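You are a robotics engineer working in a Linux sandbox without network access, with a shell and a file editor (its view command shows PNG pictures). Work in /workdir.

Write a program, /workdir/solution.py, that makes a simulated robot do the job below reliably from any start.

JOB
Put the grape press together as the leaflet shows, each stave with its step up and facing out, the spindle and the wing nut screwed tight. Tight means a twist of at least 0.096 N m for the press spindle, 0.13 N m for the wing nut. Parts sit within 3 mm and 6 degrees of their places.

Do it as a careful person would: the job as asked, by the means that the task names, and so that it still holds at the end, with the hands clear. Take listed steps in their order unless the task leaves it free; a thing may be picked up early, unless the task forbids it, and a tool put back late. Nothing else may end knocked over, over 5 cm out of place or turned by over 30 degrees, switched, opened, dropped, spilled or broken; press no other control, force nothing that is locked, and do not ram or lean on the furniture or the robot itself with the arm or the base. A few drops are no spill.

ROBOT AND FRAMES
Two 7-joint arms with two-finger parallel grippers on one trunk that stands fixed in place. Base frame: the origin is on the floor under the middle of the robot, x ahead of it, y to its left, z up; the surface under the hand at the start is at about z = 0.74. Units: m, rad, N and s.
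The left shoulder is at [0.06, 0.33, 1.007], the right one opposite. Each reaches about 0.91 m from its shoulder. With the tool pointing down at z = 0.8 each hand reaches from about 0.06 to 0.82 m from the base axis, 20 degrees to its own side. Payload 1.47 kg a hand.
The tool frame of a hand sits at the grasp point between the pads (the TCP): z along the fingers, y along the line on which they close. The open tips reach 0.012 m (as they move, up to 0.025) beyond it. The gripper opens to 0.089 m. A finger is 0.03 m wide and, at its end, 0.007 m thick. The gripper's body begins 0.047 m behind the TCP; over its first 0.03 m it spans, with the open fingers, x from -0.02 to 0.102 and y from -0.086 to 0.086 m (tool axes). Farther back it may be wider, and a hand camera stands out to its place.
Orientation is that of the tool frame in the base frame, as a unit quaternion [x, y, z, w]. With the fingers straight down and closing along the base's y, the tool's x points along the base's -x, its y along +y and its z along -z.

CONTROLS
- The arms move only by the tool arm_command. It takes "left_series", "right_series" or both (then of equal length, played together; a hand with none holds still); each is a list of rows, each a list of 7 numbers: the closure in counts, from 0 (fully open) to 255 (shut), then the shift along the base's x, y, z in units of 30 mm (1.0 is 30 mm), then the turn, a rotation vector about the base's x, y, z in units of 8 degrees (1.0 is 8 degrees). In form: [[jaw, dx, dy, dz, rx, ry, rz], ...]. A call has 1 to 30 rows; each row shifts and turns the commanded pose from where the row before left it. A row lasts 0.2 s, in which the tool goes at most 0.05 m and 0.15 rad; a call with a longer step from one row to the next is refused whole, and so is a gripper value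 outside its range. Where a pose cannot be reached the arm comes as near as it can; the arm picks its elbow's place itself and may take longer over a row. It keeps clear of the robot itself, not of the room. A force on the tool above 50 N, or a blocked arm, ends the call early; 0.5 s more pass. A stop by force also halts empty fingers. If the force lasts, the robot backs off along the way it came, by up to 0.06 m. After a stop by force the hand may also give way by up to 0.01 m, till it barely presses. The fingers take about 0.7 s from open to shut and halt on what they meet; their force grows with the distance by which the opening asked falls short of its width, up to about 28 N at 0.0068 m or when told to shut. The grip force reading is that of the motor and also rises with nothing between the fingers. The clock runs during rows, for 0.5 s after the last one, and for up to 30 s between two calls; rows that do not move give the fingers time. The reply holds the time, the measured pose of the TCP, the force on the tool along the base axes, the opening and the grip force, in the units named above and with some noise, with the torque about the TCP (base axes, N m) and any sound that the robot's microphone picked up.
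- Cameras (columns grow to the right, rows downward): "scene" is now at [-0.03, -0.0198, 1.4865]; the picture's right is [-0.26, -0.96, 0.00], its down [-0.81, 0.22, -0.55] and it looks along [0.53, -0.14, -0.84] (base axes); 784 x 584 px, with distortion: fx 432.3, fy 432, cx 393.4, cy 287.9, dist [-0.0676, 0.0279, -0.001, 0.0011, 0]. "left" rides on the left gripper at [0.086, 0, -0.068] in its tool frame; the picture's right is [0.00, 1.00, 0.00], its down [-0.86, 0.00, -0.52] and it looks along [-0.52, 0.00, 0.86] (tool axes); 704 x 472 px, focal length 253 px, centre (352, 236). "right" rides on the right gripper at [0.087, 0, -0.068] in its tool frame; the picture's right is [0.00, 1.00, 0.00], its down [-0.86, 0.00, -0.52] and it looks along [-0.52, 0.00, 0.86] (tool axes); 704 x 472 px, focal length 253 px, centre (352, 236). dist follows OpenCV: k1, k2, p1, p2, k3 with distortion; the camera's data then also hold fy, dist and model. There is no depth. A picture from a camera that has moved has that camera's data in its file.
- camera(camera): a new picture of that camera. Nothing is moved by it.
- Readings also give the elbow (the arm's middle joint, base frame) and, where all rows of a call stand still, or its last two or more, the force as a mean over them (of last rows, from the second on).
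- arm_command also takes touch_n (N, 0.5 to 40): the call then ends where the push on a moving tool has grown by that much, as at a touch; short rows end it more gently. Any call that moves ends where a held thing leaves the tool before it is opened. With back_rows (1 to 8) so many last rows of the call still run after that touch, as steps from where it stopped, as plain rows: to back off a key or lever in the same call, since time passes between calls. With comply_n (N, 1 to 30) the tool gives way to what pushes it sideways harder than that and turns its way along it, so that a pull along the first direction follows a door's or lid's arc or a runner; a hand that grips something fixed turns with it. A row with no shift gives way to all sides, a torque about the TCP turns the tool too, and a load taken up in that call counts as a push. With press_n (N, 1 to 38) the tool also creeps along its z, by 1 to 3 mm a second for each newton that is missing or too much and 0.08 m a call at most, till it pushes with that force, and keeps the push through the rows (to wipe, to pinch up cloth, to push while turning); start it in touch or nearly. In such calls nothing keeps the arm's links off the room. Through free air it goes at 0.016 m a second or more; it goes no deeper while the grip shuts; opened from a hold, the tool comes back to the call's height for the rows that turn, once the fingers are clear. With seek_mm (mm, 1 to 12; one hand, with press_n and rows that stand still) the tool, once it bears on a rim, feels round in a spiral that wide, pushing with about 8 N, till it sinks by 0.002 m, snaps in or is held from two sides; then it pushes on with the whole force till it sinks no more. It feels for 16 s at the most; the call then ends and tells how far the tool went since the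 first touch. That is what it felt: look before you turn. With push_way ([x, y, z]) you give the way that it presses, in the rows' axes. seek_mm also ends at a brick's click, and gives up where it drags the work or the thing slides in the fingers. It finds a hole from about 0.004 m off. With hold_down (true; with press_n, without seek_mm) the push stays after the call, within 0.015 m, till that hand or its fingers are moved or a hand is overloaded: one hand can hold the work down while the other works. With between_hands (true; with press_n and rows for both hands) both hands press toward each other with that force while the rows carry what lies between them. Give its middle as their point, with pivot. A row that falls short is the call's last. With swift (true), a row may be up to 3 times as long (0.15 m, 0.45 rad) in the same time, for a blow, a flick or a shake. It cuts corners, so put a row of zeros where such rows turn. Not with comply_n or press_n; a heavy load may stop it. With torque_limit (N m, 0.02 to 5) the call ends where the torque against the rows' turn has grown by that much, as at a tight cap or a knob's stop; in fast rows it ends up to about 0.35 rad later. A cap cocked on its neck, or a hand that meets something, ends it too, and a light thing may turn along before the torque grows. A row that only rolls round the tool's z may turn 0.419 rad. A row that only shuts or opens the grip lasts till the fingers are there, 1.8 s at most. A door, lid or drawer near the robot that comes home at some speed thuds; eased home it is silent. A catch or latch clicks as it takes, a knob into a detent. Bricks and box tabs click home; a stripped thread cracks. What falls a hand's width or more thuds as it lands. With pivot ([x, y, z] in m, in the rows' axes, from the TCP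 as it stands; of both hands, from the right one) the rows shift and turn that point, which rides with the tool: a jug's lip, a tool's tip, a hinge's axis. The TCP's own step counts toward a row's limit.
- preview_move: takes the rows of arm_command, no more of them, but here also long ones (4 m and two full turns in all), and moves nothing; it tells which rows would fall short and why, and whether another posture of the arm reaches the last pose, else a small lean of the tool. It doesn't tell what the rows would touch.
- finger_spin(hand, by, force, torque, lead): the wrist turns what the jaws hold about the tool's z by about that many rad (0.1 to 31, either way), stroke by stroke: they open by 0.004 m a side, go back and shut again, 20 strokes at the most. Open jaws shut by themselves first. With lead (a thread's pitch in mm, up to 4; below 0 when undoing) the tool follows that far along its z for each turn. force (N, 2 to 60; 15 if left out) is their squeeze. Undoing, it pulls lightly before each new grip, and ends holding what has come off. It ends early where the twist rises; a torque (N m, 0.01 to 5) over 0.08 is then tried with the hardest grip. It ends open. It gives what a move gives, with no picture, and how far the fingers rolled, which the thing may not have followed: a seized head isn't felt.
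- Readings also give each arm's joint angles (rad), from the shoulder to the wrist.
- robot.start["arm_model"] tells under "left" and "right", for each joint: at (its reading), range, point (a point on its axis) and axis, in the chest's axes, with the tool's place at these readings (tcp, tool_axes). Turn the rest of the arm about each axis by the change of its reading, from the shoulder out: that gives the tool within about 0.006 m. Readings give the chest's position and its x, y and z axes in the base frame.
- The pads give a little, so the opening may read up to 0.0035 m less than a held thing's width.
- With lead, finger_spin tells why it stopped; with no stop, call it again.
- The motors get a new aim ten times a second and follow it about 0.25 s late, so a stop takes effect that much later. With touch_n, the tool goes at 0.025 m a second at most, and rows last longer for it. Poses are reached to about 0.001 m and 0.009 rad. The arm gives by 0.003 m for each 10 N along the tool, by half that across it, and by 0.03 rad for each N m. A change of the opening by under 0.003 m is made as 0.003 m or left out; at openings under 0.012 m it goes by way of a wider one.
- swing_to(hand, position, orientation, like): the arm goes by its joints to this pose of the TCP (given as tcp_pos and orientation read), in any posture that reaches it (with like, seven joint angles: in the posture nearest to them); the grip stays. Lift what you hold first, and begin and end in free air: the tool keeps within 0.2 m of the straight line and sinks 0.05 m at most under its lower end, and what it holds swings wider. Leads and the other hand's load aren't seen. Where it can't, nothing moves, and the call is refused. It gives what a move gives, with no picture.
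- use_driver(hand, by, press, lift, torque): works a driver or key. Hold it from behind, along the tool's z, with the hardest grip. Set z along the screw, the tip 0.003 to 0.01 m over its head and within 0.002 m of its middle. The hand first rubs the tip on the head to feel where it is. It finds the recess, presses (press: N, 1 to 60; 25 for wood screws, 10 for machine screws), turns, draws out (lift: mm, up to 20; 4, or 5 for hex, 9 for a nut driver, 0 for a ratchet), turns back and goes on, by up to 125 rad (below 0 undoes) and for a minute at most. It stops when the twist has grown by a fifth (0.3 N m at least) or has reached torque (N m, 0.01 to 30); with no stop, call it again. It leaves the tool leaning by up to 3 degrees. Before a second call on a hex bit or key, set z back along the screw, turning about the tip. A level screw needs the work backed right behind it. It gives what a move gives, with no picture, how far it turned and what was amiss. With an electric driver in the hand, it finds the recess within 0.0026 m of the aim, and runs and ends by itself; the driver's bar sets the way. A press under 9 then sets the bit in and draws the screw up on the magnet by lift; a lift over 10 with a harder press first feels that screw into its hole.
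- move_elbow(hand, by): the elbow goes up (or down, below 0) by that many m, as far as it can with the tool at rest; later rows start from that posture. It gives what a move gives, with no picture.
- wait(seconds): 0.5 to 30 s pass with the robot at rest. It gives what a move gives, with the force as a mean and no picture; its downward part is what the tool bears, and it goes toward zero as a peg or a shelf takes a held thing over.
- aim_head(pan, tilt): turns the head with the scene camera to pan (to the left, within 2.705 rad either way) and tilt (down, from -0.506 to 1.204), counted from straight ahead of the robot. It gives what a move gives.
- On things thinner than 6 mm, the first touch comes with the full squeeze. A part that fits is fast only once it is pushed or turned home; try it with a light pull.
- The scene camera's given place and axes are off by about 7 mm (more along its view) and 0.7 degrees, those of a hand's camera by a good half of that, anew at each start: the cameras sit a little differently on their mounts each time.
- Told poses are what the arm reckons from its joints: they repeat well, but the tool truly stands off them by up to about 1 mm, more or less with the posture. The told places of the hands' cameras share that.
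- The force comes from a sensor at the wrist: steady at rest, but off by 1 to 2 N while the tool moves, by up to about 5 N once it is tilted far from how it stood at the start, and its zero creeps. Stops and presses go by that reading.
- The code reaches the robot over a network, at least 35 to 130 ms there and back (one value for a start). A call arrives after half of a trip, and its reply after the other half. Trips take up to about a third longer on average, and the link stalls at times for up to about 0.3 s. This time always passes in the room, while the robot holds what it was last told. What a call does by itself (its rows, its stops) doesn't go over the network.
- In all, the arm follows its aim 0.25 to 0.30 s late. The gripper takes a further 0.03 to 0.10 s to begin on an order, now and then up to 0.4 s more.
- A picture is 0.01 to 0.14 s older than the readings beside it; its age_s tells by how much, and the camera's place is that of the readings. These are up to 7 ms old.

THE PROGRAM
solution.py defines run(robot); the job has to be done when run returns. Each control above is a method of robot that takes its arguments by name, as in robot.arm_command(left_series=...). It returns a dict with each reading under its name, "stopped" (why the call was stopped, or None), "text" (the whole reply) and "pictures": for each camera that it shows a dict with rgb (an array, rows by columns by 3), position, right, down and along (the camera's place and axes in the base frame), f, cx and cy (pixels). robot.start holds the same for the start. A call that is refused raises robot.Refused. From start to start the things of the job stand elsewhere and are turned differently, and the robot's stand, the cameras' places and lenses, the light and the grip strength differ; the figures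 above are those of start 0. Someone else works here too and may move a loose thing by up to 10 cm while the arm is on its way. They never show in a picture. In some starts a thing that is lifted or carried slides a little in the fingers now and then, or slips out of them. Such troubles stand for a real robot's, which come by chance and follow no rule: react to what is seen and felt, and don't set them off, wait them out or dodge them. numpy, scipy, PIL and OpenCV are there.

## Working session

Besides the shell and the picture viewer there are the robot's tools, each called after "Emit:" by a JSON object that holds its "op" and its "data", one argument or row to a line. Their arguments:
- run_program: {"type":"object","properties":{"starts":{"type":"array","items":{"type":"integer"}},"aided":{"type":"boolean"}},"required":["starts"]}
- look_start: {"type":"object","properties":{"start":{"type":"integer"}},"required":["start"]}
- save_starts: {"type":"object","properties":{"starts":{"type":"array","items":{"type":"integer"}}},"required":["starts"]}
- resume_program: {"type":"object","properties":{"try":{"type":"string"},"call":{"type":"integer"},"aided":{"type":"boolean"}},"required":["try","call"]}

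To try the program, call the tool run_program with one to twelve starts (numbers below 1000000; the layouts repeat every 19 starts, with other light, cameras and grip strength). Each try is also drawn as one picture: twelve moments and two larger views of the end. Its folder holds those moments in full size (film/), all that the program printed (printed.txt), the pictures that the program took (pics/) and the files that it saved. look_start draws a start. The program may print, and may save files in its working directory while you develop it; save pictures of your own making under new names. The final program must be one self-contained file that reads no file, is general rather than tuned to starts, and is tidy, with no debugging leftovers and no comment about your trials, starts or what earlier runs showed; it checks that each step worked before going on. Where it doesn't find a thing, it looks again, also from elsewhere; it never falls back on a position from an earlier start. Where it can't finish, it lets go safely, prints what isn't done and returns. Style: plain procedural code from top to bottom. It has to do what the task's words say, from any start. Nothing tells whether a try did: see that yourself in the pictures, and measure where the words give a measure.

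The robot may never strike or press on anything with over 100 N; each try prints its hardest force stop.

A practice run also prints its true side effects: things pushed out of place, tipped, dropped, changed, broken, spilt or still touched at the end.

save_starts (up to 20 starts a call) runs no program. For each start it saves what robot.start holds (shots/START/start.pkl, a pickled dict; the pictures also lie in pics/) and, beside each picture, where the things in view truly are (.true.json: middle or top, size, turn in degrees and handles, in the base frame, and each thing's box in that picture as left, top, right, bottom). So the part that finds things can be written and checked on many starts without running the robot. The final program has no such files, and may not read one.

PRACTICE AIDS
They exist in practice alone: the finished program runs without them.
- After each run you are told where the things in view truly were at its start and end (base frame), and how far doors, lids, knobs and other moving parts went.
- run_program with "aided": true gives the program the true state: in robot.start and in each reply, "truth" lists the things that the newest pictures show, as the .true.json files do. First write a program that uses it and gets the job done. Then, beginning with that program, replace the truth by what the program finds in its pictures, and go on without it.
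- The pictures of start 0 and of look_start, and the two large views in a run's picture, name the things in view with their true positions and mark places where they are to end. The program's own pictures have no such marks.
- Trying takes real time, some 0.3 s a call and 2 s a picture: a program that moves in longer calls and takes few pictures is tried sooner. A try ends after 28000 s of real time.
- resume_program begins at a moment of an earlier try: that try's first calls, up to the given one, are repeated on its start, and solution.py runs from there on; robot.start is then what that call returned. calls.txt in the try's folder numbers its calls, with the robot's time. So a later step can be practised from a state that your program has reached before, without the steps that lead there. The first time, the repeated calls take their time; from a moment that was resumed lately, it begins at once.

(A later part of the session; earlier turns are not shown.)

Emit:
{"op": "run_program", "data": {
  "starts": [164,165,166,167,168,169,170,171,172,173,174,175]
}}

```text
start 164: the program ran to its end; ended at 1247 s after 623 calls; force stops 0; side effects: none; picture: runs/035_start164/film.png
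truly, at the start (base frame, m): press base middle [0.545, -0.036, 0.774], turned -92.0 degrees; drain disc middle [0.447, -0.519, 0.748], turned 6.0 degrees; pocket hoop middle [0.583, -0.295, 0.751], turned -88.0 degrees; oak stave middle [0.626, 0.388, 0.798], turned -96.0 degrees; oak stave middle [0.621, 0.339, 0.798], turned -96.0 degrees; oak stave middle [0.616, 0.289, 0.798], turned -96.0 degrees; oak stave middle [0.61, 0.239, 0.798], turned -96.0 degrees; oak stave middle [0.605, 0.19, 0.798], turned -96.0 degrees; oak stave middle [0.599, 0.14, 0.798], turned -96.0 degrees; oak stave middle [0.686, 0.382, 0.798], turned -96.0 degrees; oak stave middle [0.681, 0.332, 0.798], turned -96.0 degrees; oak stave middle [0.675, 0.283, 0.798], turned -96.0 degrees; oak stave middle [0.67, 0.233, 0.798], turned -96.0 degrees; oak stave middle [0.664, 0.183, 0.798], turned -96.0 degrees; oak stave middle [0.659, 0.133, 0.798], turned -96.0 degrees; top hoop middle [0.46, 0.21, 0.75], turned 173.0 degrees
truly, at the end (base frame, m): press base middle [0.545, -0.036, 0.774], turned -92.0 degrees; pocket hoop middle [0.558, -0.036, 0.791], turned -91.0 degrees; oak stave middle [0.559, 0.038, 0.832], turned 178.0 degrees; oak stave middle [0.622, 0.0, 0.832], turned 119.0 degrees; oak stave middle [0.632, -0.037, 0.832], turned 89.0 degrees; oak stave middle [0.621, -0.074, 0.832], turned 59.0 degrees; oak stave middle [0.593, -0.1, 0.832], turned 29.0 degrees; oak stave middle [0.556, -0.109, 0.832], turned -2.0 degrees; oak stave middle [0.523, 0.03, 0.832], turned -152.0 degrees; oak stave middle [0.494, 0.003, 0.832], turned -121.0 degrees; oak stave middle [0.484, -0.034, 0.832], turned -92.0 degrees; oak stave middle [0.493, -0.071, 0.832], turned -62.0 degrees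; oak stave middle [0.519, -0.099, 0.832], turned -32.0 degrees; oak stave middle [0.596, 0.028, 0.832], turned 149.0 degrees; top hoop middle [0.558, -0.035, 0.877], turned 141.0 degrees; pressing plate middle [0.557, -0.036, 0.824], turned -25.0 degrees
END calls 623 cpu 51

start 165: the program ran to its end; ended at 1264 s after 688 calls; force stops 0; side effects: none; picture: runs/035_start165/film.png
truly, at the start (base frame, m): press base middle [0.499, -0.09, 0.774], turned -90.0 degrees; drain disc middle [0.371, -0.503, 0.748], turned -180.0 degrees; pocket hoop middle [0.541, -0.349, 0.751], turned -92.0 degrees; oak stave middle [0.496, 0.337, 0.798], turned -91.0 degrees; oak stave middle [0.495, 0.287, 0.798], turned -91.0 degrees; oak stave middle [0.495, 0.237, 0.798], turned -91.0 degrees; oak stave middle [0.494, 0.187, 0.798], turned -91.0 degrees; oak stave middle [0.493, 0.137, 0.798], turned -91.0 degrees; oak stave middle [0.493, 0.087, 0.798], turned -91.0 degrees; oak stave middle [0.556, 0.336, 0.798], turned -91.0 degrees; oak stave middle [0.555, 0.286, 0.798], turned -91.0 degrees; oak stave middle [0.555, 0.236, 0.798], turned -91.0 degrees; oak stave middle [0.554, 0.186, 0.798], turned -91.0 degrees; oak stave middle [0.553, 0.136, 0.798], turned -91.0 degrees; oak stave middle [0.553, 0.086, 0.798], turned -91.0 degrees; top hoop middle [0.343, 0.148, 0.75], turned 121.0 degrees
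truly, at the end (base frame, m): press base middle [0.499, -0.09, 0.774], turned -90.0 degrees; drain disc middle [0.513, -0.089, 0.788], turned -82.0 degrees; pocket hoop middle [0.511, -0.089, 0.791], turned -90.0 degrees; oak stave middle [0.548, -0.024, 0.832], turned 150.0 degrees; oak stave middle [0.575, -0.052, 0.832], turned 120.0 degrees; oak stave middle [0.586, -0.089, 0.832], turned 90.0 degrees; oak stave middle [0.576, -0.126, 0.833], turned 60.0 degrees; oak stave middle [0.549, -0.153, 0.832], turned 30.0 degrees; oak stave middle [0.512, -0.163, 0.832], turned 0.0 degrees; oak stave middle [0.474, -0.025, 0.832], turned -150.0 degrees; oak stave middle [0.447, -0.053, 0.832], turned -120.0 degrees; oak stave middle [0.437, -0.09, 0.832], turned -90.0 degrees; oak stave middle [0.448, -0.127, 0.832], turned -60.0 degrees; oak stave middle [0.511, -0.015, 0.832], turned -180.0 degrees; oak stave middle [0.475, -0.153, 0.832], turned -30.0 degrees; top hoop middle [0.511, -0.088, 0.877], turned 32.0 degrees
TROUBLE c457 the thread of the spindle didn't catch
TROUBLE c475 the spindle isn't between the fingers
TROUBLE c642 the spindle doesn't go in
TROUBLE c665 the spindle isn't between the fingers
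TROUBLE c682 the fallen spindle isn't between the fingers
Not done, because the fallen spindle isn't between the fingers: the spindle, the pressing plate, the first block, the second block, the wing nut.
END calls 687 cpu 52

start 166: the program ran to its end; ended at 1166 s after 664 calls; force stops 0; side effects: none; picture: runs/035_start166/film.png
truly, at the start (base frame, m): press base middle [0.453, -0.092, 0.774], turned -91.0 degrees; drain disc middle [0.302, -0.485, 0.748], turned -80.0 degrees; pocket hoop middle [0.495, -0.34, 0.751], turned -90.0 degrees; oak stave middle [0.519, 0.332, 0.798], turned -97.0 degrees; oak stave middle [0.513, 0.282, 0.798], turned -97.0 degrees; oak stave middle [0.507, 0.232, 0.798], turned -97.0 degrees; oak stave middle [0.501, 0.183, 0.798], turned -97.0 degrees; oak stave middle [0.495, 0.133, 0.798], turned -97.0 degrees; oak stave middle [0.489, 0.083, 0.798], turned -97.0 degrees; oak stave middle [0.578, 0.325, 0.798], turned -97.0 degrees; oak stave middle [0.572, 0.275, 0.798], turned -97.0 degrees; oak stave middle [0.567, 0.225, 0.798], turned -97.0 degrees; oak stave middle [0.561, 0.176, 0.798], turned -97.0 degrees; oak stave middle [0.555, 0.126, 0.798], turned -97.0 degrees; oak stave middle [0.549, 0.076, 0.798], turned -97.0 degrees; top hoop middle [0.322, 0.153, 0.75], turned -98.0 degrees
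truly, at the end (base frame, m): press base middle [0.453, -0.092, 0.774], turned -91.0 degrees; drain disc middle [0.467, -0.091, 0.788], turned -93.0 degrees; pocket hoop middle [0.466, -0.091, 0.791], turned -91.0 degrees; oak stave middle [0.468, -0.018, 0.832], turned 179.0 degrees; oak stave middle [0.531, -0.056, 0.832], turned 119.0 degrees; oak stave middle [0.54, -0.093, 0.832], turned 89.0 degrees; oak stave middle [0.529, -0.13, 0.832], turned 59.0 degrees; oak stave middle [0.501, -0.157, 0.832], turned 29.0 degrees; oak stave middle [0.465, -0.166, 0.832], turned -2.0 degrees; oak stave middle [0.43, -0.026, 0.832], turned -153.0 degrees; oak stave middle [0.403, -0.052, 0.832], turned -122.0 degrees; oak stave middle [0.392, -0.09, 0.832], turned -91.0 degrees; oak stave middle [0.401, -0.127, 0.832], turned -62.0 degrees; oak stave middle [0.427, -0.155, 0.832], turned -32.0 degrees; oak stave middle [0.505, -0.029, 0.832], turned 149.0 degrees; top hoop middle [0.259, 0.074, 0.762], turned -101.0 degrees
TROUBLE c555 the top hoop slipped out of the fingers [268.2 96.6 953.7|-44.9 t0.3]
TROUBLE c587 the top hoop wasn't found
TROUBLE c612 the top hoop wasn't found
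TROUBLE c637 the top hoop wasn't found
TROUBLE c662 the top hoop wasn't found
Not done, because the top hoop wasn't found: the top hoop, the spindle, the pressing plate, the first block, the second block, the wing nut.
END calls 664 cpu 52

start 167: the program ran to its end; ended at 1257 s after 655 calls; force stops 0; side effects: none; picture: runs/035_start167/film.png
truly, at the start (base frame, m): press base middle [0.478, -0.131, 0.774], turned -91.0 degrees; drain disc middle [0.371, -0.549, 0.748], turned -106.0 degrees; pocket hoop middle [0.545, -0.39, 0.751], turned -90.0 degrees; oak stave middle [0.592, 0.312, 0.798], turned -84.0 degrees; oak stave middle [0.597, 0.262, 0.798], turned -84.0 degrees; oak stave middle [0.602, 0.212, 0.798], turned -84.0 degrees; oak stave middle [0.607, 0.162, 0.798], turned -84.0 degrees; oak stave middle [0.612, 0.113, 0.798], turned -84.0 degrees; oak stave middle [0.616, 0.063, 0.798], turned -84.0 degrees; oak stave middle [0.652, 0.317, 0.798], turned -84.0 degrees; oak stave middle [0.657, 0.268, 0.798], turned -84.0 degrees; oak stave middle [0.662, 0.218, 0.798], turned -84.0 degrees; oak stave middle [0.667, 0.168, 0.798], turned -84.0 degrees; oak stave middle [0.671, 0.118, 0.798], turned -84.0 degrees; oak stave middle [0.676, 0.069, 0.798], turned -84.0 degrees; top hoop middle [0.43, 0.1, 0.75], turned -80.0 degrees
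truly, at the end (base frame, m): press base middle [0.478, -0.131, 0.774], turned -91.0 degrees; pocket hoop middle [0.491, -0.131, 0.791], turned -91.0 degrees; oak stave middle [0.529, -0.067, 0.832], turned 149.0 degrees; oak stave middle [0.555, -0.094, 0.832], turned 119.0 degrees; oak stave middle [0.555, -0.168, 0.832], turned 59.0 degrees; oak stave middle [0.565, -0.132, 0.832], turned 89.0 degrees; oak stave middle [0.527, -0.195, 0.832], turned 29.0 degrees; oak stave middle [0.49, -0.205, 0.832], turned -2.0 degrees; oak stave middle [0.427, -0.092, 0.832], turned -121.0 degrees; oak stave middle [0.427, -0.167, 0.832], turned -61.0 degrees; oak stave middle [0.492, -0.057, 0.832], turned 179.0 degrees; oak stave middle [0.453, -0.194, 0.832], turned -31.0 degrees; oak stave middle [0.417, -0.13, 0.832], turned -91.0 degrees; oak stave middle [0.455, -0.066, 0.832], turned -151.0 degrees; top hoop middle [0.491, -0.13, 0.877], turned -124.0 degrees; pressing plate middle [0.49, -0.132, 0.824], turned 7.0 degrees
END calls 655 cpu 64

start 168: the program ran to its end; ended at 1490 s after 780 calls; force stops 0; side effects: none; picture: runs/035_start168/film.png
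truly, at the start (base frame, m): press base middle [0.599, -0.04, 0.774], turned -90.0 degrees; drain disc middle [0.556, -0.49, 0.748], turned 42.0 degrees; pocket hoop middle [0.641, -0.28, 0.751], turned -87.0 degrees; oak stave middle [0.632, 0.402, 0.798], turned -93.0 degrees; oak stave middle [0.629, 0.352, 0.798], turned -93.0 degrees; oak stave middle [0.627, 0.302, 0.798], turned -93.0 degrees; oak stave middle [0.625, 0.252, 0.798], turned -93.0 degrees; oak stave middle [0.622, 0.202, 0.798], turned -93.0 degrees; oak stave middle [0.62, 0.152, 0.798], turned -93.0 degrees; oak stave middle [0.692, 0.399, 0.798], turned -93.0 degrees; oak stave middle [0.689, 0.349, 0.798], turned -93.0 degrees; oak stave middle [0.687, 0.299, 0.798], turned -93.0 degrees; oak stave middle [0.685, 0.249, 0.798], turned -93.0 degrees; oak stave middle [0.682, 0.199, 0.798], turned -93.0 degrees; oak stave middle [0.68, 0.149, 0.798], turned -93.0 degrees; top hoop middle [0.477, 0.238, 0.75], turned -178.0 degrees
truly, at the end (base frame, m): press base middle [0.599, -0.04, 0.774], turned -90.0 degrees; pocket hoop middle [0.612, -0.039, 0.791], turned -90.0 degrees; oak stave middle [0.649, 0.025, 0.832], turned 150.0 degrees; oak stave middle [0.676, -0.002, 0.832], turned 120.0 degrees; oak stave middle [0.686, -0.039, 0.832], turned 90.0 degrees; oak stave middle [0.676, -0.076, 0.832], turned 60.0 degrees; oak stave middle [0.65, -0.103, 0.832], turned 30.0 degrees; oak stave middle [0.613, -0.113, 0.832], turned 0.0 degrees; oak stave middle [0.576, 0.025, 0.832], turned -150.0 degrees; oak stave middle [0.548, -0.002, 0.832], turned -120.0 degrees; oak stave middle [0.538, -0.04, 0.832], turned -90.0 degrees; oak stave middle [0.549, -0.076, 0.832], turned -60.0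 degrees; oak stave middle [0.575, -0.103, 0.832], turned -30.0 degrees; oak stave middle [0.612, 0.035, 0.832], turned 180.0 degrees; top hoop middle [0.613, -0.04, 0.877], turned 137.0 degrees; pressing plate middle [0.612, -0.039, 0.824], turned -54.0 degrees
END calls 780 cpu 53

start 169: the program ran to its end; ended at 1358 s after 706 calls; force stops 0; side effects: none; picture: runs/035_start169/film.png
truly, at the start (base frame, m): press base middle [0.449, 0.01, 0.774], turned -90.0 degrees; drain disc middle [0.31, -0.423, 0.748], turned 157.0 degrees; pocket hoop middle [0.495, -0.24, 0.751], turned -90.0 degrees; oak stave middle [0.504, 0.43, 0.798], turned -87.0 degrees; oak stave middle [0.506, 0.38, 0.798], turned -87.0 degrees; oak stave middle [0.509, 0.331, 0.798], turned -87.0 degrees; oak stave middle [0.511, 0.281, 0.798], turned -87.0 degrees; oak stave middle [0.513, 0.231, 0.798], turned -87.0 degrees; oak stave middle [0.516, 0.181, 0.798], turned -87.0 degrees; oak stave middle [0.564, 0.433, 0.798], turned -87.0 degrees; oak stave middle [0.566, 0.383, 0.798], turned -87.0 degrees; oak stave middle [0.569, 0.333, 0.798], turned -87.0 degrees; oak stave middle [0.571, 0.283, 0.798], turned -87.0 degrees; oak stave middle [0.573, 0.233, 0.798], turned -87.0 degrees; oak stave middle [0.576, 0.184, 0.798], turned -87.0 degrees; top hoop middle [0.336, 0.233, 0.75], turned 97.0 degrees
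truly, at the end (base frame, m): press base middle [0.449, 0.01, 0.774], turned -90.0 degrees; pocket hoop middle [0.462, 0.01, 0.791], turned -90.0 degrees; oak stave middle [0.499, 0.074, 0.832], turned 150.0 degrees; oak stave middle [0.526, 0.046, 0.832], turned 120.0 degrees; oak stave middle [0.536, 0.01, 0.832], turned 90.0 degrees; oak stave middle [0.526, -0.027, 0.832], turned 60.0 degrees; oak stave middle [0.462, -0.065, 0.832], turned 0.0 degrees; oak stave middle [0.499, -0.055, 0.832], turned 30.0 degrees; oak stave middle [0.426, 0.074, 0.832], turned -151.0 degrees; oak stave middle [0.399, 0.047, 0.832], turned -120.0 degrees; oak stave middle [0.388, 0.01, 0.832], turned -91.0 degrees; oak stave middle [0.425, -0.055, 0.832], turned -30.0 degrees; oak stave middle [0.462, 0.083, 0.832], turned 180.0 degrees; oak stave middle [0.397, -0.027, 0.832], turned -60.0 degrees; top hoop middle [0.462, 0.01, 0.877], turned 7.0 degrees; pressing plate middle [0.462, 0.01, 0.824], turned -5.0 degrees
END calls 706 cpu 47

start 170: the program ran to its end; ended at 1281 s after 676 calls; force stops 0; side effects: none; picture: runs/035_start170/film.png
truly, at the start (base frame, m): press base middle [0.549, -0.04, 0.774], turned -90.0 degrees; drain disc middle [0.4, -0.543, 0.748], turned 48.0 degrees; pocket hoop middle [0.59, -0.276, 0.751], turned -91.0 degrees; oak stave middle [0.7, 0.383, 0.798], turned -108.0 degrees; oak stave middle [0.685, 0.336, 0.798], turned -108.0 degrees; oak stave middle [0.67, 0.288, 0.798], turned -108.0 degrees; oak stave middle [0.654, 0.24, 0.798], turned -108.0 degrees; oak stave middle [0.639, 0.193, 0.798], turned -108.0 degrees; oak stave middle [0.623, 0.145, 0.798], turned -108.0 degrees; oak stave middle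 [0.757, 0.365, 0.798], turned -108.0 degrees; oak stave middle [0.742, 0.317, 0.798], turned -108.0 degrees; oak stave middle [0.727, 0.27, 0.798], turned -108.0 degrees; oak stave middle [0.711, 0.222, 0.798], turned -108.0 degrees; oak stave middle [0.696, 0.174, 0.798], turned -108.0 degrees; oak stave middle [0.68, 0.127, 0.798], turned -108.0 degrees; top hoop middle [0.458, 0.18, 0.75], turned -99.0 degrees
truly, at the end (base frame, m): press base middle [0.549, -0.04, 0.774], turned -90.0 degrees; pocket hoop middle [0.563, -0.04, 0.791], turned -90.0 degrees; oak stave middle [0.488, -0.039, 0.832], turned -90.0 degrees; oak stave middle [0.562, 0.034, 0.832], turned 180.0 degrees; oak stave middle [0.636, -0.039, 0.832], turned 90.0 degrees; oak stave middle [0.627, -0.076, 0.832], turned 60.0 degrees; oak stave middle [0.599, -0.104, 0.832], turned 30.0 degrees; oak stave middle [0.563, -0.114, 0.832], turned 0.0 degrees; oak stave middle [0.526, 0.024, 0.832], turned -150.0 degrees; oak stave middle [0.499, -0.003, 0.832], turned -120.0 degrees; oak stave middle [0.498, -0.076, 0.832], turned -60.0 degrees; oak stave middle [0.525, -0.104, 0.832], turned -30.0 degrees; oak stave middle [0.599, 0.025, 0.832], turned 150.0 degrees; oak stave middle [0.626, -0.002, 0.832], turned 120.0 degrees; top hoop middle [0.563, -0.041, 0.877], turned -130.0 degrees; pressing plate middle [0.561, -0.04, 0.824], turned 142.0 degrees
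END calls 675 cpu 51

start 171: the program ran to its end; ended at 777 s after 401 calls; force stops 0; side effects: none; picture: runs/035_start171/film.png
truly, at the start (base frame, m): press base middle [0.499, -0.19, 0.774], turned -90.0 degrees; drain disc middle [0.357, -0.57, 0.748], turned 14.0 degrees; pocket hoop middle [0.545, -0.44, 0.751], turned -90.0 degrees; oak stave middle [0.539, 0.227, 0.798], turned -92.0 degrees; oak stave middle [0.538, 0.177, 0.798], turned -92.0 degrees; oak stave middle [0.536, 0.127, 0.798], turned -92.0 degrees; oak stave middle [0.534, 0.077, 0.798], turned -92.0 degrees; oak stave middle [0.532, 0.027, 0.798], turned -92.0 degrees; oak stave middle [0.53, -0.023, 0.798], turned -92.0 degrees; oak stave middle [0.599, 0.225, 0.798], turned -92.0 degrees; oak stave middle [0.598, 0.175, 0.798], turned -92.0 degrees; oak stave middle [0.596, 0.125, 0.798], turned -92.0 degrees; oak stave middle [0.594, 0.075, 0.798], turned -92.0 degrees; oak stave middle [0.592, 0.025, 0.798], turned -92.0 degrees; oak stave middle [0.59, -0.025, 0.798], turned -92.0 degrees; top hoop middle [0.373, 0.066, 0.75], turned -82.0 degrees
truly, at the end (base frame, m): press base middle [0.499, -0.19, 0.774], turned -90.0 degrees; drain disc middle [0.511, -0.19, 0.788], turned 135.0 degrees; pocket hoop middle [0.512, -0.191, 0.791], turned -90.0 degrees; oak stave middle [0.512, -0.117, 0.832], turned -180.0 degrees; oak stave middle [0.538, -0.056, 0.793], turned 162.0 degrees; oak stave middle [0.549, -0.126, 0.832], turned 150.0 degrees; oak stave middle [0.585, -0.19, 0.832], turned 90.0 degrees; oak stave middle [0.548, -0.254, 0.832], turned 30.0 degrees; oak stave middle [0.512, -0.264, 0.832], turned 0.0 degrees; oak stave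 middle [0.447, -0.154, 0.832], turned -120.0 degrees; oak stave middle [0.438, -0.19, 0.832], turned -90.0 degrees; oak stave middle [0.447, -0.227, 0.832], turned -60.0 degrees; oak stave middle [0.474, -0.254, 0.832], turned -30.0 degrees; oak stave middle [0.575, -0.153, 0.832], turned 120.0 degrees; oak stave middle [0.575, -0.227, 0.832], turned 60.0 degrees; top hoop middle [0.373, 0.066, 0.75], turned -82.0 degrees
TROUBLE c258 the stave slipped out of the fingers [527.3 -63.2 1012.6|-163.8 t0.5]
## doubt c262 stave 0.48
## doubt c265 stave 0.48
## doubt c268 stave 0.48
TROUBLE c268 the stave isn't seen in its seat
## doubt c272 stave 0.35
TROUBLE c272 a stave is missing from the rack
TROUBLE c399 no stave can be brought to its pocket
TROUBLE c399 no stave can be brought to its pocket
TROUBLE c399 no stave can be brought to its pocket
TROUBLE c399 no stave can be brought to its pocket
TROUBLE c399 no stave can be brought to its pocket
Not done, because no stave can be brought to its pocket: the front staves, the top hoop, the spindle, the pressing plate, the first block, the second block, the wing nut.
END calls 401 cpu 39

start 172: the program ran to its end; ended at 1432 s after 752 calls; force stops 0; side effects: none; picture: runs/035_start172/film.png
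truly, at the start (base frame, m): press base middle [0.449, -0.14, 0.774], turned -90.0 degrees; drain disc middle [0.326, -0.671, 0.748], turned 149.0 degrees; pocket hoop middle [0.495, -0.39, 0.751], turned -90.0 degrees; oak stave middle [0.499, 0.313, 0.798], turned -96.0 degrees; oak stave middle [0.494, 0.264, 0.798], turned -96.0 degrees; oak stave middle [0.488, 0.214, 0.798], turned -96.0 degrees; oak stave middle [0.482, 0.164, 0.798], turned -96.0 degrees; oak stave middle [0.477, 0.115, 0.798], turned -96.0 degrees; oak stave middle [0.471, 0.065, 0.798], turned -96.0 degrees; oak stave middle [0.559, 0.307, 0.798], turned -96.0 degrees; oak stave middle [0.553, 0.257, 0.798], turned -96.0 degrees; oak stave middle [0.548, 0.207, 0.798], turned -96.0 degrees; oak stave middle [0.542, 0.158, 0.798], turned -96.0 degrees; oak stave middle [0.536, 0.108, 0.798], turned -96.0 degrees; oak stave middle [0.531, 0.058, 0.798], turned -96.0 degrees; top hoop middle [0.334, 0.073, 0.75], turned -86.0 degrees
truly, at the end (base frame, m): press base middle [0.449, -0.14, 0.774], turned -90.0 degrees; pocket hoop middle [0.462, -0.139, 0.791], turned -90.0 degrees; oak stave middle [0.397, -0.176, 0.832], turned -60.0 degrees; oak stave middle [0.461, -0.066, 0.832], turned 180.0 degrees; oak stave middle [0.499, -0.075, 0.832], turned 150.0 degrees; oak stave middle [0.536, -0.139, 0.832], turned 90.0 degrees; oak stave middle [0.498, -0.203, 0.832], turned 30.0 degrees; oak stave middle [0.461, -0.214, 0.832], turned 0.0 degrees; oak stave middle [0.425, -0.075, 0.832], turned -150.0 degrees; oak stave middle [0.397, -0.103, 0.832], turned -120.0 degrees; oak stave middle [0.388, -0.139, 0.832], turned -90.0 degrees; oak stave middle [0.424, -0.203, 0.832], turned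 -30.0 degrees; oak stave middle [0.526, -0.102, 0.832], turned 120.0 degrees; oak stave middle [0.525, -0.176, 0.832], turned 60.0 degrees; top hoop middle [0.461, -0.139, 0.877], turned -148.0 degrees; pressing plate middle [0.462, -0.14, 0.824], turned 52.0 degrees
END calls 752 cpu 48

start 173: the program ran to its end; ended at 1831 s after 952 calls; force stops 0; side effects: none; picture: runs/035_start173/film.png
truly, at the start (base frame, m): press base middle [0.599, -0.14, 0.774], turned -90.0 degrees; drain disc middle [0.44, -0.535, 0.748], turned 143.0 degrees; pocket hoop middle [0.635, -0.397, 0.751], turned -88.0 degrees; oak stave middle [0.654, 0.297, 0.798], turned -91.0 degrees; oak stave middle [0.653, 0.247, 0.798], turned -91.0 degrees; oak stave middle [0.652, 0.197, 0.798], turned -91.0 degrees; oak stave middle [0.651, 0.147, 0.798], turned -91.0 degrees; oak stave middle [0.649, 0.097, 0.798], turned -91.0 degrees; oak stave middle [0.648, 0.047, 0.798], turned -91.0 degrees; oak stave middle [0.714, 0.296, 0.798], turned -91.0 degrees; oak stave middle [0.713, 0.246, 0.798], turned -91.0 degrees; oak stave middle [0.712, 0.196, 0.798], turned -91.0 degrees; oak stave middle [0.71, 0.146, 0.798], turned -91.0 degrees; oak stave middle [0.709, 0.096, 0.798], turned -91.0 degrees; oak stave middle [0.708, 0.046, 0.798], turned -91.0 degrees; top hoop middle [0.5, 0.098, 0.75], turned -99.0 degrees
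truly, at the end (base frame, m): press base middle [0.599, -0.14, 0.774], turned -90.0 degrees; pocket hoop middle [0.611, -0.14, 0.791], turned -90.0 degrees; oak stave middle [0.648, -0.076, 0.832], turned 150.0 degrees; oak stave middle [0.675, -0.104, 0.832], turned 120.0 degrees; oak stave middle [0.685, -0.14, 0.832], turned 90.0 degrees; oak stave middle [0.648, -0.204, 0.832], turned 30.0 degrees; oak stave middle [0.675, -0.177, 0.832], turned 60.0 degrees; oak stave middle [0.611, -0.214, 0.832], turned 0.0 degrees; oak stave middle [0.547, -0.103, 0.832], turned -120.0 degrees; oak stave middle [0.537, -0.141, 0.832], turned -90.0 degrees; oak stave middle [0.548, -0.178, 0.832], turned -60.0 degrees; oak stave middle [0.611, -0.067, 0.832], turned 180.0 degrees; oak stave middle [0.574, -0.204, 0.832], turned -30.0 degrees; oak stave middle [0.574, -0.077, 0.832], turned -150.0 degrees; top hoop middle [0.61, -0.141, 0.877], turned -133.0 degrees; pressing plate middle [0.612, -0.14, 0.824], turned -52.0 degrees
END calls 952 cpu 54

start 174: the program ran to its end; ended at 1313 s after 677 calls; force stops 0; side effects: none; picture: runs/035_start174/film.png
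truly, at the start (base frame, m): press base middle [0.48, -0.041, 0.774], turned -87.0 degrees; drain disc middle [0.382, -0.509, 0.748], turned 96.0 degrees; pocket hoop middle [0.536, -0.288, 0.751], turned -91.0 degrees; oak stave middle [0.535, 0.355, 0.798], turned -67.0 degrees; oak stave middle [0.555, 0.309, 0.798], turned -67.0 degrees; oak stave middle [0.574, 0.263, 0.798], turned -67.0 degrees; oak stave middle [0.594, 0.217, 0.798], turned -67.0 degrees; oak stave middle [0.614, 0.171, 0.798], turned -67.0 degrees; oak stave middle [0.634, 0.125, 0.798], turned -67.0 degrees; oak stave middle [0.59, 0.378, 0.798], turned -67.0 degrees; oak stave middle [0.61, 0.333, 0.798], turned -67.0 degrees; oak stave middle [0.629, 0.287, 0.798], turned -67.0 degrees; oak stave middle [0.649, 0.241, 0.798], turned -67.0 degrees; oak stave middle [0.669, 0.195, 0.798], turned -67.0 degrees; oak stave middle [0.689, 0.149, 0.798], turned -67.0 degrees; top hoop middle [0.393, 0.192, 0.75], turned -89.0 degrees
truly, at the end (base frame, m): press base middle [0.48, -0.041, 0.774], turned -87.0 degrees; pocket hoop middle [0.492, -0.04, 0.791], turned -87.0 degrees; oak stave middle [0.495, -0.113, 0.832], turned 3.0 degrees; oak stave middle [0.532, -0.102, 0.832], turned 32.0 degrees; oak stave middle [0.558, -0.074, 0.832], turned 63.0 degrees; oak stave middle [0.566, -0.036, 0.832], turned 93.0 degrees; oak stave middle [0.554, 0.0, 0.832], turned 123.0 degrees; oak stave middle [0.43, -0.079, 0.832], turned -57.0 degrees; oak stave middle [0.526, 0.026, 0.832], turned 152.0 degrees; oak stave middle [0.488, 0.034, 0.832], turned -178.0 degrees; oak stave middle [0.458, -0.106, 0.832], turned -27.0 degrees; oak stave middle [0.418, -0.043, 0.832], turned -88.0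 degrees; oak stave middle [0.426, -0.006, 0.832], turned -118.0 degrees; oak stave middle [0.452, 0.022, 0.832], turned -148.0 degrees; top hoop middle [0.493, -0.039, 0.877], turned -162.0 degrees; pressing plate middle [0.494, -0.04, 0.824], turned -14.0 degrees
TROUBLE c489 the pressing plate isn't between the fingers
END calls 677 cpu 51

start 175: the program ran to its end; ended at 1253 s after 646 calls; force stops 0; side effects: none; picture: runs/035_start175/film.png
truly, at the start (base frame, m): press base middle [0.449, -0.14, 0.774], turned -90.0 degrees; drain disc middle [0.313, -0.522, 0.748], turned 11.0 degrees; pocket hoop middle [0.493, -0.39, 0.751], turned -91.0 degrees; oak stave middle [0.54, 0.29, 0.798], turned -82.0 degrees; oak stave middle [0.547, 0.24, 0.798], turned -82.0 degrees; oak stave middle [0.554, 0.191, 0.798], turned -82.0 degrees; oak stave middle [0.561, 0.141, 0.798], turned -82.0 degrees; oak stave middle [0.569, 0.092, 0.798], turned -82.0 degrees; oak stave middle [0.576, 0.042, 0.798], turned -82.0 degrees; oak stave middle [0.599, 0.298, 0.798], turned -82.0 degrees; oak stave middle [0.606, 0.249, 0.798], turned -82.0 degrees; oak stave middle [0.613, 0.199, 0.798], turned -82.0 degrees; oak stave middle [0.621, 0.15, 0.798], turned -82.0 degrees; oak stave middle [0.628, 0.1, 0.798], turned -82.0 degrees; oak stave middle [0.635, 0.051, 0.798], turned -82.0 degrees; top hoop middle [0.352, 0.106, 0.75], turned -76.0 degrees
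truly, at the end (base frame, m): press base middle [0.449, -0.14, 0.774], turned -90.0 degrees; pocket hoop middle [0.461, -0.139, 0.791], turned -90.0 degrees; oak stave middle [0.498, -0.075, 0.832], turned 150.0 degrees; oak stave middle [0.535, -0.139, 0.832], turned 90.0 degrees; oak stave middle [0.526, -0.102, 0.832], turned 120.0 degrees; oak stave middle [0.526, -0.176, 0.832], turned 60.0 degrees; oak stave middle [0.499, -0.203, 0.832], turned 30.0 degrees; oak stave middle [0.462, -0.213, 0.832], turned 0.0 degrees; oak stave middle [0.388, -0.139, 0.832], turned -90.0 degrees; oak stave middle [0.461, -0.065, 0.832], turned -180.0 degrees; oak stave middle [0.398, -0.176, 0.832], turned -60.0 degrees; oak stave middle [0.397, -0.102, 0.832], turned -120.0 degrees; oak stave middle [0.424, -0.075, 0.832], turned -150.0 degrees; oak stave middle [0.425, -0.203, 0.832], turned -30.0 degrees; top hoop middle [0.461, -0.139, 0.877], turned -135.0 degrees; pressing plate middle [0.462, -0.139, 0.824], turned 8.0 degrees
END calls 646 cpu 61
```

```bash
cd /workdir; awk '/STEP 16/{p=1} p' runs/035_start165/log.txt | grep -v "candidates" | cut -c1-200 | head -70
```

```text
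STEP 16 the spindle  call 435 cpu 44
 c436 819 l travel/swing [299.8 360.1 1099.6|0.2 t0.2] F[0.2, -0.5, -0.3] T[0.08, 0.01, 0.01] w14.7 
 c437 822 r travel/swing [523.0 -539.3 940.2|93.7 t0.2] F[-0.7, 0.7, -0.3] T[-0.1, -0.09, -0.01] w22.1 
 c438 823 r sight/travel [522.6 -540.2 923.4|93.6 t0.2] F[-0.6, 0.8, -0.3] T[-0.11, -0.09, -0.01] w22.1 
 c439 825 r sight/set_jaws [522.7 -540.0 923.4|93.6 t0.2] F[-0.5, 0.7, -0.3] T[-0.1, -0.07, -0.01] w36.0 
   FIT v440 sight/refit spindle's stand [522.9 -539.6 740.1|4.2 t0.0] q0.92 moved [-0.1 -0.8 -0.6|0.4 t0.0]
 c441 826 r fetch/grasp [522.8 -539.1 887.9|94.1 t0.2] F[-0.8, 0.6, 0.0] T[-0.08, -0.11, -0.02] w36.0 
 c442 829 r fetch/grasp [522.7 -539.2 857.6|94.1 t0.2] F[-0.5, 0.6, -0.2] T[-0.09, -0.07, -0.01] w36.0 
 c443 831 r fetch/grasp [523.2 -539.2 847.5|94.1 t0.2] F[-0.6, 0.6, 0.0] T[-0.08, -0.09, -0.01] w36.0 
 c444 832 r grasp/set_jaws [523.2 -539.3 847.7|94.1 t0.2] F[-0.8, 0.7, 0.3] T[-0.12, -0.08, -0.01] w16.0 
 c445 835 r grasp/rise [522.9 -539.7 907.5|94.1 t0.2] F[-0.4, 0.7, -2.4] T[-0.09, -0.06, -0.02] w16.0 
 c446 837 r bring/travel [522.6 -539.3 1055.4|94.1 t0.2] F[-0.6, 0.8, -2.3] T[-0.11, -0.08, -0.01] w16.0 
 c447 840 r travel/swing [511.1 -88.5 1055.3|165.1 t0.2] F[-0.6, 0.9, -2.3] T[-0.13, -0.09, -0.01] w16.0 
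 c448 843 r bring/travel [510.2 -87.6 957.7|165.2 t0.2] F[-0.6, 0.7, -2.1] T[-0.09, -0.1, -0.01] w16.0 
   FIT v449 bring/see_press press [513.6 -88.9 740.5|0.4 t0.0] q0.79 moved [0.0 0.3 -0.2|-0.3 t0.0]
 c450 848 r screw_in_spindle/set_in [513.8 -89.4 905.1|165.2 t0.2] F[-0.7, 0.9, -2.2] T[-0.12, -0.09, 0.0] w16.0 
 c451 849 r screw_in_spindle/set_in [513.8 -89.3 905.1|165.2 t0.2] F[-0.6, 1.0, -2.2] T[-0.14, -0.09, 0.0] w16.0 
 c452 852 r sink/rise [514.1 -89.8 895.5|165.2 t0.2] F[-0.8, 0.7, -2.1] T[-0.1, -0.12, -0.01] w15.7 
 c453 853 r sink/rise [514.1 -89.8 895.5|165.2 t0.2] F[-0.6, 0.8, -2.1] T[-0.11, -0.1, -0.01] w15.7 
  SET spindle right calls 4 off [-1.1 -0.7 -1.4]
 c454 854 r screw_down/set_jaws [514.1 -89.8 895.6|165.2 t0.2] F[-0.7, 0.9, -2.1] T[-0.12, -0.11, -0.01] w15.7 
 c455 858 r stroke/turn [513.9 -88.8 894.1|-14.4 t0.3] F[-0.8, 0.6, -2.3] T[-0.09, -0.11, -0.01] w15.7 
 c456 859 r sink/rise [513.9 -88.8 894.0|-14.4 t0.3] F[-0.7, 0.8, -2.3] T[-0.11, -0.09, -0.01] w15.7 
 c457 862 r screw_down/rise [513.2 -89.0 900.5|-14.4 t0.3] F[-0.8, 0.7, -2.3] T[-0.09, -0.1, -0.02] w15.7 
TROUBLE c457 the thread of the spindle didn't catch
 c458 864 r put_down/travel [513.9 -88.9 1056.5|-14.4 t0.3] F[-0.9, 0.8, -2.4] T[-0.11, -0.12, -0.02] w15.7 
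 c459 868 r travel/swing [522.6 -539.1 1055.5|94.5 t0.2] F[-0.5, 1.1, -2.3] T[-0.16, -0.07, -0.02] w15.7 
 c460 871 r put_down/travel [522.8 -539.5 916.8|94.5 t0.2] F[-0.8, 0.8, -2.3] T[-0.11, -0.11, -0.01] w15.7 
 c461 873 r put_down/set_in [522.7 -539.5 895.3|94.5 t0.2] F[-0.6, 0.8, -2.1] T[-0.11, -0.09, -0.01] w15.7 
 c462 874 r put_down/set_in [522.9 -538.6 894.6|94.5 t0.2] F[-0.6, 0.7, -2.0] T[-0.1, -0.08, -0.02] w15.7 
 c463 879 r sink/rise [523.5 -538.9 879.9|94.5 t0.2] F[-0.5, 0.7, -2.2] T[-0.11, -0.07, -0.01] w15.7 
 c464 884 r sink/rise [523.6 -538.6 845.2|94.5 t0.2] F[-0.6, 0.8, -2.2] T[-0.1, -0.09, -0.01] w15.7 
  SET spindle right calls 4 off [ 0.6  0.8 -2.3]
 c465 886 r let_go/set_jaws [523.6 -538.6 845.2|94.5 t0.2] F[-0.8, 1.0, -0.1] T[-0.13, -0.11, 0.0] w25.9 
 c466 887 r let_go/rise [523.4 -538.4 870.1|94.5 t0.2] F[-0.8, 0.8, -0.5] T[-0.12, -0.11, -0.01] w25.9 
STEP 16 the spindle  call 466 cpu 44
 c467 889 r sight/travel [522.7 -539.0 939.4|94.5 t0.2] F[-0.8, 0.8, -0.6] T[-0.11, -0.12, -0.02] w25.9 
 c468 890 r travel/swing [523.0 -539.0 940.4|94.5 t0.2] F[-0.6, 0.9, -0.5] T[-0.13, -0.09, -0.02] w25.9 
 c469 891 r sight/travel [522.8 -540.0 923.6|94.5 t0.2] F[-0.8, 1.1, -0.4] T[-0.15, -0.11, -0.01] w25.9 
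 c470 893 r sight/set_jaws [522.8 -540.0 923.6|94.5 t0.2] F[-0.8, 0.8, -0.3] T[-0.1, -0.11, -0.01] w36.0 
   FIT v471 sight/refit spindle's stand [523.0 -541.0 740.6|4.7 t0.0] q0.58 moved [0.2 0.6 -0.1|1.5 t0.0]
 c472 894 r fetch/grasp [522.7 -540.7 888.4|94.9 t0.2] F[-0.6, 0.7, -0.2] T[-0.09, -0.09, -0.01] w36.0 
 c473 897 r fetch/grasp [522.8 -541.0 859.0|94.9 t0.2] F[-0.7, 0.7, -0.4] T[-0.09, -0.1, -0.01] w36.0 
 c474 898 r fetch/grasp [522.9 -540.9 848.3|94.9 t0.2] F[-0.7, 0.9, -0.3] T[-0.12, -0.11, -0.01] w36.0 
 c475 900 r grasp/set_jaws [522.9 -540.9 848.3|94.9 t0.2] F[-0.7, 0.7, -0.2] T[-0.1, -0.1, -0.01] w0.0 
TROUBLE c475 the spindle isn't between the fingers
 c476 902 r let_go/set_jaws [522.9 -540.9 848.3|94.9 t0.2] F[-0.8, 0.8, -0.2] T[-0.11, -0.11, -0.01] w9.9 
 c477 903 r let_go/rise [522.9 -540.9 874.1|94.9 t0.2] F[-0.9, 0.8, -0.5] T[-0.11, -0.12, -0.01] w9.9 
STEP 16 the spindle  call 477 cpu 45
 c478 905 r overviews/travel [522.6 -540.7 940.3|94.9 t0.2] F[-0.6, 0.9, -0.5] T[-0.12, -0.09, -0.01] w9.9 
 c479 907 r travel/swing [373.4 -448.3 1050.5|0.1 t25.0] F[-0.5, 0.5, -0.6] T[-0.06, -0.11, -0.05] w9.9 
 c482 913 r travel/swing [498.1 -473.7 939.7|-18.0 t10.1] F[-0.8, 0.9, -0.4] T[-0.13, -0.13, -0.03] w9.9 
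   FIT v484 find_fallen_spindle/refit fallen spindle [529.7 -488.1 740.6|98.7 t0.0] q0.56 moved [-1.4 1.0 -0.0|0.6 t0.0]
   FIT v484 find_fallen_spindle/refit fallen spindle [528.3 -479.2 740.6|-81.1 t0.0] q0.55 moved [-0.4 -0.1 -0.0|-0.2 t0.0]
 c485 916 r travel/swing [483.1 -459.4 940.3|-17.1 t10.1] F[-0.8, 0.9, -0.4] T[-0.14, -0.13, -0.03] w9.9 
   FIT v487 find_fallen_spindle/refit fallen spindle [518.0 -479.3 740.7|93.0 t0.0] q0.82 moved [-0.4 -0.1 -0.0|-0.6 t0.0]
   FIT v487 find_fallen_spindle/refit fallen spindle [518.0 -480.0 740.7|-87.1 t0.0] q0.79 moved [0.1 0.1 -0.0|0.2 t0.0]
 c488 920 r travel/swing [515.8 -436.4 939.6|92.8 t0.2] F[-0.9, 1.2, -0.5] T[-0.16, -0.12, -0.02] w9.9 
 c489 923 r sight/travel [516.1 -436.2 842.9|92.8 t0.2] F[-1.1, 1.0, -0.1] T[-0.14, -0.15, -0.01] w9.9 
 c490 924 r sight/set_jaws [516.1 -436.2 843.0|92.8 t0.2] F[-1.1, 1.0, -0.2] T[-0.14, -0.15, -0.01] w28.0 
   FIT v491 sight/refit fallen spindle [521.6 -485.2 740.7|-83.9 t0.0] q0.71 moved [0.2 0.5 0.0|1.3 t0.0]
 c492 926 r take_fallen_spindle/grasp [517.4 -441.2 808.2|95.8 t0.0] F[-1.1, 0.8, -0.2] T[-0.11, -0.15, -0.01] w28.0 
 c493 928 r take_fallen_spindle/grasp [517.1 -441.1 778.0|95.8 t0.0] F[-0.8, 0.8, -0.1] T[-0.12, -0.11, -0.02] w28.0 
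 c494 930 r take_fallen_spindle/grasp [517.5 -441.4 768.5|95.8 t0.0] F[-0.8, 0.8, -0.2] T[-0.12, -0.11, -0.01] w28.0 
 c495 932 r grasp/set_jaws [517.5 -441.4 768.5|96.1 t0.0] F[-1.2, 1.8, 0.4] T[-0.06, -0.09, 0.01] w15.2 
 c496 933 r grasp/rise [517.4 -441.3 788.0|96.1 t0.2] F[-0.9, 0.8, -2.5] T[-0.04, -0.12, -0.02] w15.2 
 c497 936 r put_down/travel [516.9 -441.9 947.7|96.1 t0.2] F[-0.8, 0.9, -2.3] T[-0.05, -0.1, -0.02] w15.2 
 c498 938 r travel/swing [415.5 -380.5 947.6|60.2 t0.1] F[-0.6, 1.0, -2.3] T[-0.06, -0.12, -0.01] w15.2 
 c499 940 r put_down/travel [415.7 -380.6 798.9|60.4 t0.1] F[-0.8, 1.1, -2.2] T[-0.09, -0.16, -0.01] w15.2 
 c500 943 r put_down/set_in [415.5 -381.2 776.7|59.9 t0.3] F[-0.9, 0.9, -2.1] T[-0.06, -0.18, -0.01] w15.2 
```

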